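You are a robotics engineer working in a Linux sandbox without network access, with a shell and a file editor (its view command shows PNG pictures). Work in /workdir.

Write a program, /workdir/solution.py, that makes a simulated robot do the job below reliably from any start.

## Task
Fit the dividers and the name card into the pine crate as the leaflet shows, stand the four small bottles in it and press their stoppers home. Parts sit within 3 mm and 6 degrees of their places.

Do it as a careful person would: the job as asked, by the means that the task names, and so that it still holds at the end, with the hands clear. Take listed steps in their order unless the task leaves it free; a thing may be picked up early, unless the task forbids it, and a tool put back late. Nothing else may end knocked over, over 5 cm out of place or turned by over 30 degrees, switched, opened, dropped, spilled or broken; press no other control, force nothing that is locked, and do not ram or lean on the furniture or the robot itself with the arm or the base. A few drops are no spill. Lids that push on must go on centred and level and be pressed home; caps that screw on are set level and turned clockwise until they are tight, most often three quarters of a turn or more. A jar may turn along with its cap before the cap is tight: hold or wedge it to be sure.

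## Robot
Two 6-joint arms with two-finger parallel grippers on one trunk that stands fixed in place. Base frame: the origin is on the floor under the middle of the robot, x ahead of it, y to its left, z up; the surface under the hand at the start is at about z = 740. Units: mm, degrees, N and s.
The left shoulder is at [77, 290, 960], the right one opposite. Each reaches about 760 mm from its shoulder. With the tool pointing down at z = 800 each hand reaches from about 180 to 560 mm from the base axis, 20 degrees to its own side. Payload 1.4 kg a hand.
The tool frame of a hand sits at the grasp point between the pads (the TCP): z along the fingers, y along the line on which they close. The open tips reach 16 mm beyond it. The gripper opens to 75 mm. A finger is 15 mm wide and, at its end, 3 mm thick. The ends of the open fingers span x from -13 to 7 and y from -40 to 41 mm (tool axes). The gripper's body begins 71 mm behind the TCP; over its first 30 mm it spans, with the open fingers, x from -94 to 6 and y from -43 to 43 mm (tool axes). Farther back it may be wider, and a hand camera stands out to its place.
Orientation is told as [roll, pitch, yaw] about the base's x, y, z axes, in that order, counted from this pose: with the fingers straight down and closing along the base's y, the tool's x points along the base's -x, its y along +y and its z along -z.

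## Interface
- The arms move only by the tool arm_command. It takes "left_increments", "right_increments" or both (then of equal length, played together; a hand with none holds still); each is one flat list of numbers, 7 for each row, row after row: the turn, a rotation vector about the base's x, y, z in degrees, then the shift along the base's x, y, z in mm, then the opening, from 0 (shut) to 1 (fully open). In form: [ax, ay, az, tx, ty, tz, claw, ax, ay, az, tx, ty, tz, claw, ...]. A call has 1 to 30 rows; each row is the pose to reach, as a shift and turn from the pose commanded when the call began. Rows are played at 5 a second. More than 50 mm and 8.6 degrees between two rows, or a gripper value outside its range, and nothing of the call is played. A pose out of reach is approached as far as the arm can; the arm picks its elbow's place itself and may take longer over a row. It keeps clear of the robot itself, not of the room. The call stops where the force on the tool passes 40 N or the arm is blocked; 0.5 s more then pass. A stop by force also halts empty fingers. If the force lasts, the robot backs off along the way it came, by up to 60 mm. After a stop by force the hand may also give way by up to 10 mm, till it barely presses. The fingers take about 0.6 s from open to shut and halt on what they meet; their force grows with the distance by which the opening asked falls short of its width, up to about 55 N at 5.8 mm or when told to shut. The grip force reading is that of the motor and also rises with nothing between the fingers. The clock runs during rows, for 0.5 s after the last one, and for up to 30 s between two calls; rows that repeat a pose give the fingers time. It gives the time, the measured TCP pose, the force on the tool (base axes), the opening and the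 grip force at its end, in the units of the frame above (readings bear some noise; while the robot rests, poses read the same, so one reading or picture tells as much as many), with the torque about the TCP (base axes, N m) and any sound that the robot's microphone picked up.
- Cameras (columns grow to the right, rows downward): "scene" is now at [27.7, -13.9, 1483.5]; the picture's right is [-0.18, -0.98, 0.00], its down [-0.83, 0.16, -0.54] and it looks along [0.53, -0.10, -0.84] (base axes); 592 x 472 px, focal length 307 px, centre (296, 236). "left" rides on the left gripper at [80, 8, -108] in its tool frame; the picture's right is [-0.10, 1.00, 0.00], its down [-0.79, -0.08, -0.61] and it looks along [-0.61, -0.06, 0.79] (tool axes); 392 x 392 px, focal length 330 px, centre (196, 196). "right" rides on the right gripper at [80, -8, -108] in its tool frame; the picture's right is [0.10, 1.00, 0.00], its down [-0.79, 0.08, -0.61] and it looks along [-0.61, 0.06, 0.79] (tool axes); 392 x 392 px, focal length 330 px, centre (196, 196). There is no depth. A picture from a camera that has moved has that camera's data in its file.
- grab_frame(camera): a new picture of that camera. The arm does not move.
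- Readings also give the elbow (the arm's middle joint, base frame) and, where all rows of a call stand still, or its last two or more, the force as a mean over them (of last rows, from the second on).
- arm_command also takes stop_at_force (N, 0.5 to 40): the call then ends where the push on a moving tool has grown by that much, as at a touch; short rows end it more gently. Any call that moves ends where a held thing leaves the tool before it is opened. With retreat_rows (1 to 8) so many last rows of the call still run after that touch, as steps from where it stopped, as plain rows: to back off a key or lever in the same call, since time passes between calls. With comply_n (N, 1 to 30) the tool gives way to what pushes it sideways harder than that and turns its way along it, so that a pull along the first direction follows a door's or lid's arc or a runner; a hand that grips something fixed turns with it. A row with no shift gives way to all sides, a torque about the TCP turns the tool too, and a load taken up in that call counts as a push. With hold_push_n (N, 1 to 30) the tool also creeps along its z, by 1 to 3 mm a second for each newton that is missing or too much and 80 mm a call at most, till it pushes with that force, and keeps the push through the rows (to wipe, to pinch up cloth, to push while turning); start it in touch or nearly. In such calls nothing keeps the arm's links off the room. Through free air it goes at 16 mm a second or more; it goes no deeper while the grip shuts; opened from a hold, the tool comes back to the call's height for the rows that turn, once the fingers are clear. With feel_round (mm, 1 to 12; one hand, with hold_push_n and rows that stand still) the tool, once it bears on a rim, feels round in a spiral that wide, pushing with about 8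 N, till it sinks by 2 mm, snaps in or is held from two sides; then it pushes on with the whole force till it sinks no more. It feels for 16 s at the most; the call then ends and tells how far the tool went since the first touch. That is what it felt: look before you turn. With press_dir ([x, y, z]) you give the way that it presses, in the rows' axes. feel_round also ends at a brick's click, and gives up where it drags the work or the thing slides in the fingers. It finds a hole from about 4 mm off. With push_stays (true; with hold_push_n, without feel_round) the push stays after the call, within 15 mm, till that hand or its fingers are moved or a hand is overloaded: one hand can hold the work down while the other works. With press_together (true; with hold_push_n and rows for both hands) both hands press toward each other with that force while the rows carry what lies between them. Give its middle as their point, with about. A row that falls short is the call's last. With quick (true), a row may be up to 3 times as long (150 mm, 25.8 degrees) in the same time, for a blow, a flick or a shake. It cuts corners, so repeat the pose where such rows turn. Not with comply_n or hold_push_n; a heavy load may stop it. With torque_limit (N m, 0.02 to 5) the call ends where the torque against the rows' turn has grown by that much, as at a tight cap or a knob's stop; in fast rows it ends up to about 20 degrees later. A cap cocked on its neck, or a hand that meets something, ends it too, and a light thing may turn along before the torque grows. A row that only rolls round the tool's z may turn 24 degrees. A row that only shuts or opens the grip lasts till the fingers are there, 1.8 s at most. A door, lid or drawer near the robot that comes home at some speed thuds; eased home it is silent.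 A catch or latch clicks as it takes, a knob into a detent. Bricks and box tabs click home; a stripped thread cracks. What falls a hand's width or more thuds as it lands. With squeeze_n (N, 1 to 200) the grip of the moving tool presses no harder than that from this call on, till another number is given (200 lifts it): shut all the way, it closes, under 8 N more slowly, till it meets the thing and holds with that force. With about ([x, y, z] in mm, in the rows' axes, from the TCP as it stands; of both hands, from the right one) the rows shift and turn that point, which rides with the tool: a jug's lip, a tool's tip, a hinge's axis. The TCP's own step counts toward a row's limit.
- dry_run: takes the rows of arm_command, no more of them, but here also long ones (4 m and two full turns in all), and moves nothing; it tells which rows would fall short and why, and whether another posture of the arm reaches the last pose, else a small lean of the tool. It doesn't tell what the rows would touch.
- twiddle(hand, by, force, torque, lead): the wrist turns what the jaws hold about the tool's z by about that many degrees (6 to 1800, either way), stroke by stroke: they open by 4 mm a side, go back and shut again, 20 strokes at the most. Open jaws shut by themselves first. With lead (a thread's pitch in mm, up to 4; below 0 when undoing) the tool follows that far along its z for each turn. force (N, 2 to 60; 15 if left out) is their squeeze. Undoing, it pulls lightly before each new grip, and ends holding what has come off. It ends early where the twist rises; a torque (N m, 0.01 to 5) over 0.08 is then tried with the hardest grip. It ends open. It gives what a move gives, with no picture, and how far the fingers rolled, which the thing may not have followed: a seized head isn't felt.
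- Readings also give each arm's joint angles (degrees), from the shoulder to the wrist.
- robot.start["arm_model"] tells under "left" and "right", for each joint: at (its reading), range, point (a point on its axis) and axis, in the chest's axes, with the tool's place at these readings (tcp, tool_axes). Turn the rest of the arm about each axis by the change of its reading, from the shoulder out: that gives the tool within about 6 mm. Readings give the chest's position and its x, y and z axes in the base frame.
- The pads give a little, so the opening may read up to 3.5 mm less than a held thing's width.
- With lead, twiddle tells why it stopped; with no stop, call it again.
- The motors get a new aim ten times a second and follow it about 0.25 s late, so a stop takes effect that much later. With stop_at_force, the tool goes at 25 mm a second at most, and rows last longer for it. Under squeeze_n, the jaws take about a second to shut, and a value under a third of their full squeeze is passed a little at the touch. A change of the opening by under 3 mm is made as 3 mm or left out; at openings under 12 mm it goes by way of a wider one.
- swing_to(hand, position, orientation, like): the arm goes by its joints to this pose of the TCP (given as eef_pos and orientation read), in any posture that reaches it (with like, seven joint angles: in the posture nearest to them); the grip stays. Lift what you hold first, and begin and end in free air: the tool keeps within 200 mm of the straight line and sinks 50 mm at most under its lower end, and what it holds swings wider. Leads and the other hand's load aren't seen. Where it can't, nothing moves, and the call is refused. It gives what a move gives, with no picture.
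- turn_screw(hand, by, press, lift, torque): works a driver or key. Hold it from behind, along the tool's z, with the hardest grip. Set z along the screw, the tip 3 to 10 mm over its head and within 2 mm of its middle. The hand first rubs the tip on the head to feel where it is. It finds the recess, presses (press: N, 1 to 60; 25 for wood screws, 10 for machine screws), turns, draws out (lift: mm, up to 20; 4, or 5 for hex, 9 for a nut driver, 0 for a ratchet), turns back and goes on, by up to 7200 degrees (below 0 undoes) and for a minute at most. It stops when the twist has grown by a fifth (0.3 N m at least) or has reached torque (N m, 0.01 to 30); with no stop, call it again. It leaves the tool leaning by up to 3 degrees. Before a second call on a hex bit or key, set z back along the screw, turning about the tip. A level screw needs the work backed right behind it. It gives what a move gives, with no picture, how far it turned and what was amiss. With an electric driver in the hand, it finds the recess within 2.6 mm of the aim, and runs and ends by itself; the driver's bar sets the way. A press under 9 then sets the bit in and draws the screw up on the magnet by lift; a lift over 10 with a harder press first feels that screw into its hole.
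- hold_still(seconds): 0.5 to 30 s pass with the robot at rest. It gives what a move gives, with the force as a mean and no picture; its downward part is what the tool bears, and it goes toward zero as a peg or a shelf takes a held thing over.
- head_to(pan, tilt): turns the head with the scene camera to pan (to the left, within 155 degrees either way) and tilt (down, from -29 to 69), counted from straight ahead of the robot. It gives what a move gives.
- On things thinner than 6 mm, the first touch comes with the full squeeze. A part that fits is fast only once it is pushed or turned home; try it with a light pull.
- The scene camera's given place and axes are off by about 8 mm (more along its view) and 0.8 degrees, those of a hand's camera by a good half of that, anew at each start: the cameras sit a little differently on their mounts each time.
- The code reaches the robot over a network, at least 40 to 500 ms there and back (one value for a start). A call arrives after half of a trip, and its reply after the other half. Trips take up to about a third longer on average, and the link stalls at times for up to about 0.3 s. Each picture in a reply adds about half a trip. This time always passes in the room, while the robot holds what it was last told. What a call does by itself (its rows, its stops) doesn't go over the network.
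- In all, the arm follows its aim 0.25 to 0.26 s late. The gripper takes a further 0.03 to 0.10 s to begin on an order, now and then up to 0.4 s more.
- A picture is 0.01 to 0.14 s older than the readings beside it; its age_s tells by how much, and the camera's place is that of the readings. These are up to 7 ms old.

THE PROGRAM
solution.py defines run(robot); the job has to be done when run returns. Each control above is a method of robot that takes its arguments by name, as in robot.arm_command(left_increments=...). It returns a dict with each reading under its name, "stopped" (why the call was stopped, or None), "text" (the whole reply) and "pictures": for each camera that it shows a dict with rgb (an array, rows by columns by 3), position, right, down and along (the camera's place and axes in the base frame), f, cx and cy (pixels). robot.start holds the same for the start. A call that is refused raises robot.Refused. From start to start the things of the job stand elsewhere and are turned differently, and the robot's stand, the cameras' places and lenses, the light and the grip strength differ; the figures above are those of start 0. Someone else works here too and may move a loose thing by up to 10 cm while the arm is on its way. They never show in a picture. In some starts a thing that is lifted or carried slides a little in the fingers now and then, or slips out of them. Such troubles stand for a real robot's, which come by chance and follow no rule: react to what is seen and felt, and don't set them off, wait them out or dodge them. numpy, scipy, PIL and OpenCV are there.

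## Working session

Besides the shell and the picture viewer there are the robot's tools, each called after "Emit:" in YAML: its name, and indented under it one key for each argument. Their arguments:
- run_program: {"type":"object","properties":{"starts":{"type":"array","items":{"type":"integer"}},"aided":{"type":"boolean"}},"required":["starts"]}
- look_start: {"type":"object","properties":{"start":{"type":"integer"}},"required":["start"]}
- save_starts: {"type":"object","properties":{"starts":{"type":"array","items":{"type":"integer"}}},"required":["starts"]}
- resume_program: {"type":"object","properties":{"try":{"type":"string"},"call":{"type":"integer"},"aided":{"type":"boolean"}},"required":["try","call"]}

Start 0 reads:
time_s: 0.0
left_eef_pos: [308.2, 130.5, 986.1]
left_orientation: [0.2, -0.1, 0.0]
left_wrist_force: [0.8, -0.6, 0.3]
left_wrist_torque: [0.0, -0.02, 0.01]
left_gripper_width: 75.0
left_gripper_force: 0.1
left_joint angles: [30.3, 14.5, 0.0, 86.7, 78.8, 90.3, 30.2]
left_elbow: [134.1, 257.1, 1215.9]
right_eef_pos: [245.0, -483.3, 985.1]
right_orientation: [-0.8, -0.1, -0.1]
right_wrist_force: [-0.3, 0.1, -0.3]
right_wrist_torque: [-0.02, 0.0, 0.0]
right_gripper_width: 75.0
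right_gripper_force: 0.1
right_joint angles: [-38.4, 4.0, 0.0, 99.3, 76.1, 90.5, -38.3]
right_elbow: [89.9, -324.1, 1222.8]
chest position: [-0.1, -0.1, 960.1]
chest axes: [[1.0, 0.0004, 0.0], [-0.0004, 1.0, 0.0], [0.0, 0.0, 1.0]]
head pan, tilt: [-10.7, 57.6]
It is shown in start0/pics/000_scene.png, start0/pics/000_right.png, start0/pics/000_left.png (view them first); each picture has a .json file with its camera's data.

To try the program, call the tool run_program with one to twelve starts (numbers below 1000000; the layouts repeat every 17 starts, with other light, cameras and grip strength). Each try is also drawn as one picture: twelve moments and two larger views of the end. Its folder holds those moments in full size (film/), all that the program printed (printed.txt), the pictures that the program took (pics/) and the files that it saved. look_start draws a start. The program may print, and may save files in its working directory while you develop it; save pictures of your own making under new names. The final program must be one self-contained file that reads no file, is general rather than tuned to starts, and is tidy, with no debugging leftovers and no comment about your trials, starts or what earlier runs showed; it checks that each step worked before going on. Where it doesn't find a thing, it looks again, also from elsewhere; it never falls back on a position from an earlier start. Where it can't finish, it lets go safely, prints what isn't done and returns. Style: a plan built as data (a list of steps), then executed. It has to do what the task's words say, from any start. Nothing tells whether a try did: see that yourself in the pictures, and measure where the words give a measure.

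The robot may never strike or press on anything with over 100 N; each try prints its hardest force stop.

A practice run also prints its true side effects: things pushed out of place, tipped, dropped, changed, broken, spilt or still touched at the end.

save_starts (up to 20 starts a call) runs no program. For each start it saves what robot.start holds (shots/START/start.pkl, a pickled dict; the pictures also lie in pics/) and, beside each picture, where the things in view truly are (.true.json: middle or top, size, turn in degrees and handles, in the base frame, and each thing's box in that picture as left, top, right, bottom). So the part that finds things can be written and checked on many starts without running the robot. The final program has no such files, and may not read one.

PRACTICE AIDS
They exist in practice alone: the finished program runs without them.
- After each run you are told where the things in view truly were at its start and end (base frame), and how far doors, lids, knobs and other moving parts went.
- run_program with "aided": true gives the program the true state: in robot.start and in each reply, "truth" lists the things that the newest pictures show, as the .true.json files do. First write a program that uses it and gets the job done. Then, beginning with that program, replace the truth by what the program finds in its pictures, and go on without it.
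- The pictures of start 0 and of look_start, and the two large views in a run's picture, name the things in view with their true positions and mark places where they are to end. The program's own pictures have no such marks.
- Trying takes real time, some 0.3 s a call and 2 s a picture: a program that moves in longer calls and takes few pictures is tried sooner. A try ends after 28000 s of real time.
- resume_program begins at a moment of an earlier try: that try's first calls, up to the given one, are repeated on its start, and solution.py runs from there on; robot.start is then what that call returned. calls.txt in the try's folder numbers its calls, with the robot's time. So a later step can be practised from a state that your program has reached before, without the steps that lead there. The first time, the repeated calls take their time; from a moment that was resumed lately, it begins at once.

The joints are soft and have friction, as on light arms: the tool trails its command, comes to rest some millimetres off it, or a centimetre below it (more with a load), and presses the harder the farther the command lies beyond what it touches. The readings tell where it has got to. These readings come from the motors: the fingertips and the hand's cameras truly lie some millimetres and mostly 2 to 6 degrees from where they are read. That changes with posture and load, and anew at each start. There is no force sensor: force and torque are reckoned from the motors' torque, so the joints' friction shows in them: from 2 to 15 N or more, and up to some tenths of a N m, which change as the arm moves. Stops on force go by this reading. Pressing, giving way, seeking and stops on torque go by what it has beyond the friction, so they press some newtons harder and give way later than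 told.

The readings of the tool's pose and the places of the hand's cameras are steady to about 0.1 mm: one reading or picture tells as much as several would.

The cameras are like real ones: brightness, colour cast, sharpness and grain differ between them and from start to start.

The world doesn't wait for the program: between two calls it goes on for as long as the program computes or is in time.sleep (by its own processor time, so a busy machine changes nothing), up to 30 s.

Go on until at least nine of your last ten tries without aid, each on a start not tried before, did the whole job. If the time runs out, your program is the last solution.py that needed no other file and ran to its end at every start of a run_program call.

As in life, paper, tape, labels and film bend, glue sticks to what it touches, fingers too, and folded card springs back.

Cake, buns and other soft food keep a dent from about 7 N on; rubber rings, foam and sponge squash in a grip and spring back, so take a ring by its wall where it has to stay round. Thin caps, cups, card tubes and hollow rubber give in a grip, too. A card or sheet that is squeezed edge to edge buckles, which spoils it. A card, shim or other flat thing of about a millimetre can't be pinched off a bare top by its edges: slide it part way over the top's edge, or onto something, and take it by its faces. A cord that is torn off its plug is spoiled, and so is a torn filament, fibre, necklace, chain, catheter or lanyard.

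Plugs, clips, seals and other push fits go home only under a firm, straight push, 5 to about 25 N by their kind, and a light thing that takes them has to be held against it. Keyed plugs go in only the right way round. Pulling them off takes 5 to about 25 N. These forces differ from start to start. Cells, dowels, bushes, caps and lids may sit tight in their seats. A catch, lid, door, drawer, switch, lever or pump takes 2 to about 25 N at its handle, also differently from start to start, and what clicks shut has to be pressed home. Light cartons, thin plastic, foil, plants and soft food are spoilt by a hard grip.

```bash
cd /workdir; ls -laR . | head -50; cat start0/pics/*.json; nproc; free -g; python3 -c "import numpy, scipy, cv2, PIL; print(numpy.__version__, scipy.__version__, cv2.__version__, PIL.__version__)"; python3 --version
```

```text
.:
total 16
drwxr-xr-x  4 agent agent 4096 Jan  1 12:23 .
drwxr-xr-x 22 root  root  4096 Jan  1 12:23 ..
drwxr-xr-x  2 agent agent 4096 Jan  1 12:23 pics
drwxr-xr-x  3 agent agent 4096 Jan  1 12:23 start0

./pics:
total 8
drwxr-xr-x 2 agent agent 4096 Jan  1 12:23 .
drwxr-xr-x 4 agent agent 4096 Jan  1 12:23 ..

./start0:
total 12
drwxr-xr-x 3 agent agent 4096 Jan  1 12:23 .
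drwxr-xr-x 4 agent agent 4096 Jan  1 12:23 ..
drwxr-xr-x 2 agent agent 4096 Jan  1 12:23 pics

./start0/pics:
total 788
drwxr-xr-x 2 agent agent   4096 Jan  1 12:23 .
drwxr-xr-x 3 agent agent   4096 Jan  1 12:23 ..
-rw-r--r-- 1 agent agent    194 Jan  1  1970 000_left.json
-rw-r--r-- 1 agent agent 186377 Jan  1  1970 000_left.png
-rw-r--r-- 1 agent agent    196 Jan  1  1970 000_right.json
-rw-r--r-- 1 agent agent 229613 Jan  1  1970 000_right.png
-rw-r--r-- 1 agent agent    196 Jan  1  1970 000_scene.json
-rw-r--r-- 1 agent agent 364191 Jan  1  1970 000_scene.png
{"position": [228.7, 138.0, 1093.7], "right": [0.0975, 0.9952, 0.005], "down": [0.7859, -0.0801, 0.6132], "along": [0.6106, -0.0559, -0.79], "f": 330.4, "cx": 196.0, "cy": 196.0, "age_s": 0.036}{"position": [163.9, -490.8, 1092.4], "right": [-0.0957, 0.9953, -0.0131], "down": [0.7856, 0.0836, 0.613], "along": [0.6113, 0.0484, -0.7899], "f": 330.4, "cx": 196.0, "cy": 196.0, "age_s": 0.04}{"position": [27.7, -13.9, 1483.5], "right": [-0.1849, -0.9827, 0.0], "down": [-0.8298, 0.1562, -0.5358], "along": [0.5266, -0.0991, -0.8443], "f": 306.9, "cx": 296.0, "cy": 236.0, "age_s": 0.042}2
               total        used        free      shared  buff/cache   available
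Mem:               3           0           3           0           0           3
Swap:              0           0           0
2.3.5 1.16.1 4.12.0 12.3.0
Python 3.13.15
```

View /workdir/start0/pics/000_scene.png

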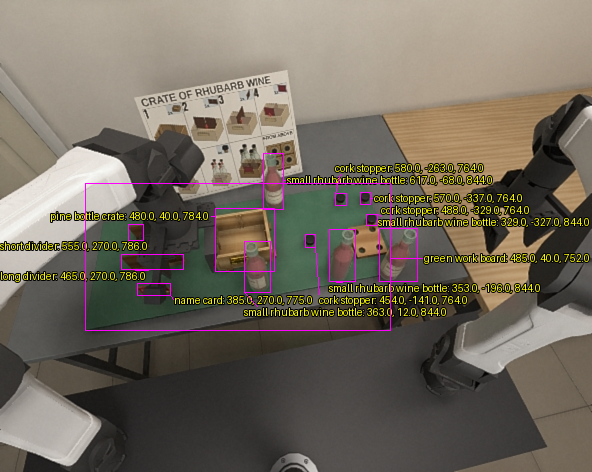

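View /workdir/start0/pics/000_right.png

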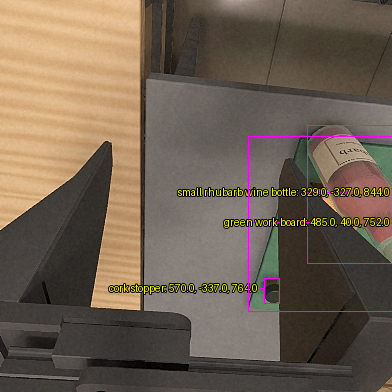

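View /workdir/start0/pics/000_left.png

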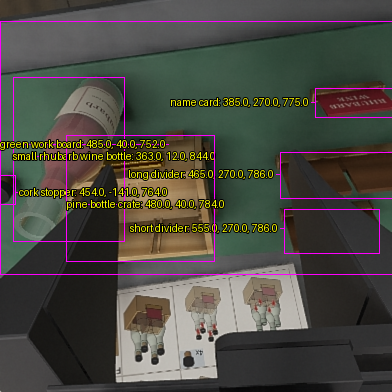

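Emit:
save_starts:
  starts: [0,1,2,3,4,5,6,7,8,9,10,11,12,13,14,15,16]

```text
shots/0: start.pkl, pics/000_scene.true.json, pics/000_right.true.json, pics/000_left.true.json
shots/1: start.pkl, pics/000_scene.true.json, pics/000_right.true.json, pics/000_left.true.json
shots/2: start.pkl, pics/000_scene.true.json, pics/000_right.true.json, pics/000_left.true.json
shots/3: start.pkl, pics/000_scene.true.json, pics/000_right.true.json, pics/000_left.true.json
shots/4: start.pkl, pics/000_scene.true.json, pics/000_right.true.json, pics/000_left.true.json
shots/5: start.pkl, pics/000_scene.true.json, pics/000_right.true.json, pics/000_left.true.json
shots/6: start.pkl, pics/000_scene.true.json, pics/000_right.true.json, pics/000_left.true.json
shots/7: start.pkl, pics/000_scene.true.json, pics/000_right.true.json, pics/000_left.true.json
shots/8: start.pkl, pics/000_scene.true.json, pics/000_right.true.json, pics/000_left.true.json
shots/9: start.pkl, pics/000_scene.true.json, pics/000_right.true.json, pics/000_left.true.json
shots/10: start.pkl, pics/000_scene.true.json, pics/000_right.true.json, pics/000_left.true.json
shots/11: start.pkl, pics/000_scene.true.json, pics/000_right.true.json, pics/000_left.true.json
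shots/12: start.pkl, pics/000_scene.true.json, pics/000_right.true.json, pics/000_left.true.json
shots/13: start.pkl, pics/000_scene.true.json, pics/000_right.true.json, pics/000_left.true.json
shots/14: start.pkl, pics/000_scene.true.json, pics/000_right.true.json, pics/000_left.true.json
shots/15: start.pkl, pics/000_scene.true.json, pics/000_right.true.json, pics/000_left.true.json
shots/16: start.pkl, pics/000_scene.true.json, pics/000_right.true.json, pics/000_left.true.json
```

Emit:
look_start:
  start: 1

```text
time_s: 0.0
left_eef_pos: [248.4, 472.7, 1029.7]
left_orientation: [0.8, -0.1, 0.1]
left_wrist_force: [0.8, -0.1, -0.2]
left_wrist_torque: [0.0, 0.0, 0.02]
left_gripper_width: 75.0
left_gripper_force: 0.0
left_joint angles: [-36.3, 4.3, 0.0, 88.7, 86.5, 90.6, -36.2]
left_elbow: [92.0, 324.0, 1222.9]
right_eef_pos: [271.8, -447.7, 984.6]
right_orientation: [-0.8, -0.2, -0.1]
right_wrist_force: [0.9, -0.4, -0.6]
right_wrist_torque: [-0.03, -0.02, -0.01]
right_gripper_width: 75.0
right_gripper_force: 0.0
right_joint angles: [-29.7, 4.5, 0.0, 98.8, 76.1, 90.6, -29.6]
right_elbow: [94.9, -319.9, 1222.9]
chest position: [0.0, 0.0, 960.0]
chest axes: [[1.0, 0.0, 0.0], [0.0, 1.0, 0.0], [0.0, 0.0, 1.0]]
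head pan, tilt: [-10.3, 61.9]
pictures: runs/002_start1/pics/000_scene.png, runs/002_start1/pics/000_right.png, runs/002_start1/pics/000_left.png
```

```bash
cd /workdir; ls -R shots/0; for f in shots/0/pics/*.true.json; do echo $f; cat $f; echo; done; python3 -c "
import pickle
s=pickle.load(open('shots/0/start.pkl','rb'))
for k,v in s.items():
    if k=='pictures':
        for c,p in v.items(): print(c,{a:(b if a!='rgb' else b.shape) for a,b in p.items()})
    else: print(k,repr(v))
"
```

```text
shots/0:
pics
start.pkl

shots/0/pics:
000_left.json
000_left.png
000_left.true.json
000_right.json
000_right.png
000_right.true.json
000_scene.json
000_scene.png
000_scene.true.json
shots/0/pics/000_left.true.json
{"time_s": 0.0, "things": [{"name": "long divider", "centre": [465.0, 270.0, 786.0], "size": [132.0, 5.0, 74.0], "yaw": -90.0, "tilt": 0, "foot_top_z": [749.0, 823.0], "box": [280, 152, 392, 198]}, {"name": "short divider", "centre": [555.0, 270.0, 786.0], "size": [114.0, 5.0, 74.0], "yaw": -90.0, "tilt": 0, "foot_top_z": [749.0, 823.0], "box": [284, 209, 379, 253]}, {"name": "name card", "centre": [385.0, 270.0, 775.0], "size": [64.0, 3.0, 52.0], "yaw": -90.0, "tilt": 0, "foot_top_z": [749.0, 801.0], "box": [315, 88, 392, 117]}, {"name": "small rhubarb wine bottle", "centre": [353.0, -196.0, 844.0], "size": [51.0, 51.0, 190.0], "yaw": 67.0, "tilt": 0, "foot_top_z": [749.0, 939.0]}, {"name": "small rhubarb wine bottle", "centre": [329.0, -327.0, 844.0], "size": [51.0, 51.0, 190.0], "yaw": -106.0, "tilt": 0, "foot_top_z": [749.0, 939.0]}, {"name": "small rhubarb wine bottle", "centre": [617.0, -68.0, 844.0], "size": [51.0, 51.0, 190.0], "yaw": -83.0, "tilt": 0, "foot_top_z": [749.0, 939.0]}, {"name": "small rhubarb wine bottle", "centre": [363.0, 12.0, 844.0], "size":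 [51.0, 51.0, 190.0], "yaw": -163.0, "tilt": 0, "foot_top_z": [749.0, 939.0], "box": [13, 77, 124, 241]}, {"name": "cork stopper", "centre": [454.0, -141.0, 764.0], "size": [29.0, 29.0, 31.0], "yaw": -155.0, "tilt": 0, "foot_top_z": [749.0, 780.0], "box": [0, 175, 15, 204]}, {"name": "cork stopper", "centre": [570.0, -337.0, 764.0], "size": [29.0, 29.0, 31.0], "yaw": -75.0, "tilt": 0, "foot_top_z": [749.0, 780.0]}, {"name": "cork stopper", "centre": [488.0, -329.0, 764.0], "size": [29.0, 29.0, 31.0], "yaw": -140.0, "tilt": 0, "foot_top_z": [749.0, 780.0]}, {"name": "cork stopper", "centre": [580.0, -263.0, 764.0], "size": [29.0, 29.0, 31.0], "yaw": 100.0, "tilt": 0, "foot_top_z": [749.0, 780.0]}, {"name": "pine bottle crate", "centre": [480.0, 40.0, 784.0], "size": [149.0, 141.0, 70.0], "yaw": -90.0, "tilt": 0, "foot_top_z": [749.0, 819.0], "box": [66, 135, 214, 261]}, {"name": "green work board", "centre": [485.0, 40.0, 752.0], "size": [800.0, 320.0, 25.0], "yaw": -90.0, "tilt": 0, "foot_top_z": [740.0, 765.0], "box": [0, 21, 392, 274]}]}
shots/0/pics/000_right.true.json
{"time_s": 0.0, "things": [{"name": "long divider", "centre": [465.0, 270.0, 786.0], "size": [132.0, 5.0, 74.0], "yaw": -90.0, "tilt": 0, "foot_top_z": [749.0, 823.0]}, {"name": "short divider", "centre": [555.0, 270.0, 786.0], "size": [114.0, 5.0, 74.0], "yaw": -90.0, "tilt": 0, "foot_top_z": [749.0, 823.0]}, {"name": "name card", "centre": [385.0, 270.0, 775.0], "size": [64.0, 3.0, 52.0], "yaw": -90.0, "tilt": 0, "foot_top_z": [749.0, 801.0]}, {"name": "small rhubarb wine bottle", "centre": [353.0, -196.0, 844.0], "size": [51.0, 51.0, 190.0], "yaw": 67.0, "tilt": 0, "foot_top_z": [749.0, 939.0]}, {"name": "small rhubarb wine bottle", "centre": [329.0, -327.0, 844.0], "size": [51.0, 51.0, 190.0], "yaw":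 -106.0, "tilt": 0, "foot_top_z": [749.0, 939.0], "box": [307, 125, 392, 263]}, {"name": "small rhubarb wine bottle", "centre": [617.0, -68.0, 844.0], "size": [51.0, 51.0, 190.0], "yaw": -83.0, "tilt": 0, "foot_top_z": [749.0, 939.0]}, {"name": "small rhubarb wine bottle", "centre": [363.0, 12.0, 844.0], "size": [51.0, 51.0, 190.0], "yaw": -163.0, "tilt": 0, "foot_top_z": [749.0, 939.0]}, {"name": "cork stopper", "centre": [454.0, -141.0, 764.0], "size": [29.0, 29.0, 31.0], "yaw": -155.0, "tilt": 0, "foot_top_z": [749.0, 780.0]}, {"name": "cork stopper", "centre": [570.0, -337.0, 764.0], "size": [29.0, 29.0, 31.0], "yaw": -75.0, "tilt": 0, "foot_top_z": [749.0, 780.0], "box": [264, 278, 279, 303]}, {"name": "cork stopper", "centre": [488.0, -329.0, 764.0], "size": [29.0, 29.0, 31.0], "yaw": -140.0, "tilt": 0, "foot_top_z": [749.0, 780.0]}, {"name": "cork stopper", "centre": [580.0, -263.0, 764.0], "size": [29.0, 29.0, 31.0], "yaw": 100.0, "tilt": 0, "foot_top_z": [749.0, 780.0]}, {"name": "pine bottle crate", "centre": [480.0, 40.0, 784.0], "size": [149.0, 141.0, 70.0], "yaw": -90.0, "tilt": 0, "foot_top_z": [749.0, 819.0]}, {"name": "green work board", "centre": [485.0, 40.0, 752.0], "size": [800.0, 320.0, 25.0], "yaw": -90.0, "tilt": 0, "foot_top_z": [740.0, 765.0], "box": [248, 136, 392, 311]}]}
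shots/0/pics/000_scene.true.json
{"time_s": 0.0, "things": [{"name": "long divider", "centre": [465.0, 270.0, 786.0], "size": [132.0, 5.0, 74.0], "yaw": -90.0, "tilt": 0, "foot_top_z": [749.0, 823.0], "box": [121, 254, 183, 269]}, {"name": "short divider", "centre": [555.0, 270.0, 786.0], "size": [114.0, 5.0, 74.0], "yaw": -90.0, "tilt": 0, "foot_top_z": [749.0, 823.0], "box": [128, 224, 143, 240]}, {"name": "name card", "centre": [385.0, 270.0, 775.0], "size": [64.0, 3.0, 52.0], "yaw": -90.0, "tilt": 0, "foot_top_z": [749.0, 801.0], "box": [137, 283, 170, 295]}, {"name": "small rhubarb wine bottle", "centre": [353.0, -196.0, 844.0], "size": [51.0, 51.0, 190.0], "yaw": 67.0, "tilt": 0, "foot_top_z": [749.0, 939.0], "box": [329, 229, 355, 281]}, {"name": "small rhubarb wine bottle", "centre": [329.0, -327.0, 844.0], "size": [51.0, 51.0, 190.0], "yaw": -106.0, "tilt": 0, "foot_top_z": [749.0, 939.0], "box": [379, 228, 417, 281]}, {"name": "small rhubarb wine bottle", "centre": [617.0, -68.0, 844.0], "size": [51.0, 51.0, 190.0], "yaw": -83.0, "tilt": 0, "foot_top_z": [749.0, 939.0], "box": [263, 153, 283, 209]}, {"name": "small rhubarb wine bottle", "centre": [363.0, 12.0, 844.0], "size": [51.0, 51.0, 190.0], "yaw": -163.0, "tilt": 0, "foot_top_z": [749.0, 939.0], "box": [244, 241, 270, 292]}, {"name": "cork stopper", "centre": [454.0, -141.0, 764.0], "size": [29.0, 29.0, 31.0], "yaw": -155.0, "tilt": 0, "foot_top_z": [749.0, 780.0], "box": [305, 234, 315, 247]}, {"name": "cork stopper", "centre": [570.0, -337.0, 764.0], "size": [29.0, 29.0, 31.0], "yaw": -75.0, "tilt": 0, "foot_top_z": [749.0, 780.0], "box": [360, 192, 370, 204]}, {"name": "cork stopper", "centre": [488.0, -329.0, 764.0], "size": [29.0, 29.0, 31.0], "yaw": -140.0, "tilt": 0, "foot_top_z": [749.0, 780.0], "box":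 [366, 214, 377, 225]}, {"name": "cork stopper", "centre": [580.0, -263.0, 764.0], "size": [29.0, 29.0, 31.0], "yaw": 100.0, "tilt": 0, "foot_top_z": [749.0, 780.0], "box": [335, 193, 346, 205]}, {"name": "pine bottle crate", "centre": [480.0, 40.0, 784.0], "size": [149.0, 141.0, 70.0], "yaw": -90.0, "tilt": 0, "foot_top_z": [749.0, 819.0], "box": [215, 208, 274, 271]}, {"name": "green work board", "centre": [485.0, 40.0, 752.0], "size": [800.0, 320.0, 25.0], "yaw": -90.0, "tilt": 0, "foot_top_z": [740.0, 765.0], "box": [85, 183, 390, 330]}]}
stopped None
text 'time_s: 0.0\nleft_eef_pos: [308.2, 130.5, 986.1]\nleft_orientation: [0.2, -0.1, 0.0]\nleft_wrist_force: [0.8, -0.6, 0.3]\nleft_wrist_torque: [0.0, -0.02, 0.01]\nleft_gripper_width: 75.0\nleft_gripper_force: 0.1\nleft_joint angles: [30.3, 14.5, 0.0, 86.7, 78.8, 90.3, 30.2]\nleft_elbow: [134.1, 257.1, 1215.9]\nright_eef_pos: [245.0, -483.3, 985.1]\nright_orientation: [-0.8, -0.1, -0.1]\nright_wrist_force: [-0.3, 0.1, -0.3]\nright_wrist_torque: [-0.02, 0.0, 0.0]\nright_gripper_width: 75.0\nright_gripper_force: 0.1\nright_joint angles: [-38.4, 4.0, 0.0, 99.3, 76.1, 90.5, -38.3]\nright_elbow: [89.9, -324.1, 1222.8]\nchest position: [-0.1, -0.1, 960.1]\nchest axes: [[1.0, 0.0004, 0.0], [-0.0004, 1.0, 0.0], [0.0, 0.0, 1.0]]\nhead pan, tilt: [-10.7, 57.6]'
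time_s 0.0
left_eef_pos [308.2, 130.5, 986.1]
left_orientation [0.2, -0.1, 0.0]
left_wrist_force [0.8, -0.6, 0.3]
left_wrist_torque [0.0, -0.02, 0.01]
left_gripper_width 75.0
left_gripper_force 0.1
left_joint angles [30.3, 14.5, 0.0, 86.7, 78.8, 90.3, 30.2]
left_elbow [134.1, 257.1, 1215.9]
right_eef_pos [245.0, -483.3, 985.1]
right_orientation [-0.8, -0.1, -0.1]
right_wrist_force [-0.3, 0.1, -0.3]
right_wrist_torque [-0.02, 0.0, 0.0]
right_gripper_width 75.0
right_gripper_force 0.1
right_joint angles [-38.4, 4.0, 0.0, 99.3, 76.1, 90.5, -38.3]
right_elbow [89.9, -324.1, 1222.8]
chest position [-0.1, -0.1, 960.1]
chest axes [[1.0, 0.0004, 0.0], [-0.0004, 1.0, 0.0], [0.0, 0.0, 1.0]]
head pan, tilt [-10.7, 57.6]
scene {'position': array([  27.7,  -13.9, 1483.5]), 'right': array([-0.1849, -0.9827,  0.    ]), 'down': array([-0.8298,  0.1562, -0.5358]), 'along': array([ 0.5266, -0.0991, -0.8443]), 'f': 306.9, 'cx': 296.0, 'cy': 236.0, 'age_s': 0.042, 'rgb': (472, 592, 3)}
right {'position': array([ 163.9, -490.8, 1092.4]), 'right': array([-0.0957,  0.9953, -0.0131]), 'down': array([0.7856, 0.0836, 0.613 ]), 'along': array([ 0.6113,  0.0484, -0.7899]), 'f': 330.4, 'cx': 196.0, 'cy': 196.0, 'age_s': 0.04, 'rgb': (392, 392, 3)}
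left {'position': array([ 228.7,  138. , 1093.7]), 'right': array([0.0975, 0.9952, 0.005 ]), 'down': array([ 0.7859, -0.0801,  0.6132]), 'along': array([ 0.6106, -0.0559, -0.79  ]), 'f': 330.4, 'cx': 196.0, 'cy': 196.0, 'age_s': 0.036, 'rgb': (392, 392, 3)}
arm_model {'left': {'at': [30.27, 14.54, 0.0, 86.74, 78.78, 90.26, 30.23], 'range': [[-148.0, 173.0], [-88.0, 118.0], [0.0, 0.0], [2.0, 175.0], [-88.0, 88.0], [2.0, 178.0], [-118.0, 118.0]], 'point': [[60.0, 300.0, -40.9], [77.3, 289.9, 0.0], [77.3, 289.9, 0.0], [134.5, 256.5, 255.5], [352.1, 129.5, 266.5], [386.2, 109.6, 192.4], [352.1, 129.7, 157.2]], 'axis': [[0.0, 0.0, -1.0], [0.5041, 0.8637, 0.0], [0.0, 0.0, 0.0], [0.5041, 0.8637, 0.0], [0.5041, 0.8637, 0.0], [0.8637, -0.5041, -0.001], [-0.0014, -0.0043, 1.0]], 'slides': [False, False, False, False, False, False, False], 'tcp': [308.3, 130.3, 26.1], 'tool_axes': [[-1.0, 0.0007, -0.0014], [0.0007, 1.0, 0.0044], [0.0014, 0.0043, -1.0]]}, 'right': {'at': [-38.42, 4.05, 0.0, 99.26, 76.13, 90.53, -38.28], 'range': [[-148.0, 173.0], [-88.0, 118.0], [0.0, 0.0], [2.0, 175.0], [-88.0, 88.0], [2.0, 178.0], [-118.0, 118.0]], 'point': [[60.0, -300.0, -40.9], [75.7, -312.4, 0.0], [75.7, -312.4, 0.0], [90.3, -324.0, 263.3], [287.9, -480.7, 265.3], [319.4, -505.7, 191.7], [288.5, -481.7, 156.0]], 'axis': [[0.0, 0.0, 1.0], [0.6214, 0.7835, 0.0], [0.0, 0.0, 0.0], [0.6214, 0.7835, 0.0], [0.6214, 0.7835, 0.0], [-0.7835, 0.6214, -0.0098], [0.0019, -0.0133, -0.9999]], 'slides': [False, False, False, False, False, False, False], 'tcp': [244.8, -483.3, 25.0], 'tool_axes': [[-1.0, 0.0024, -0.0019], [0.0024, 0.9999, -0.0133], [0.0019, -0.0133, -0.9999]]}}
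```

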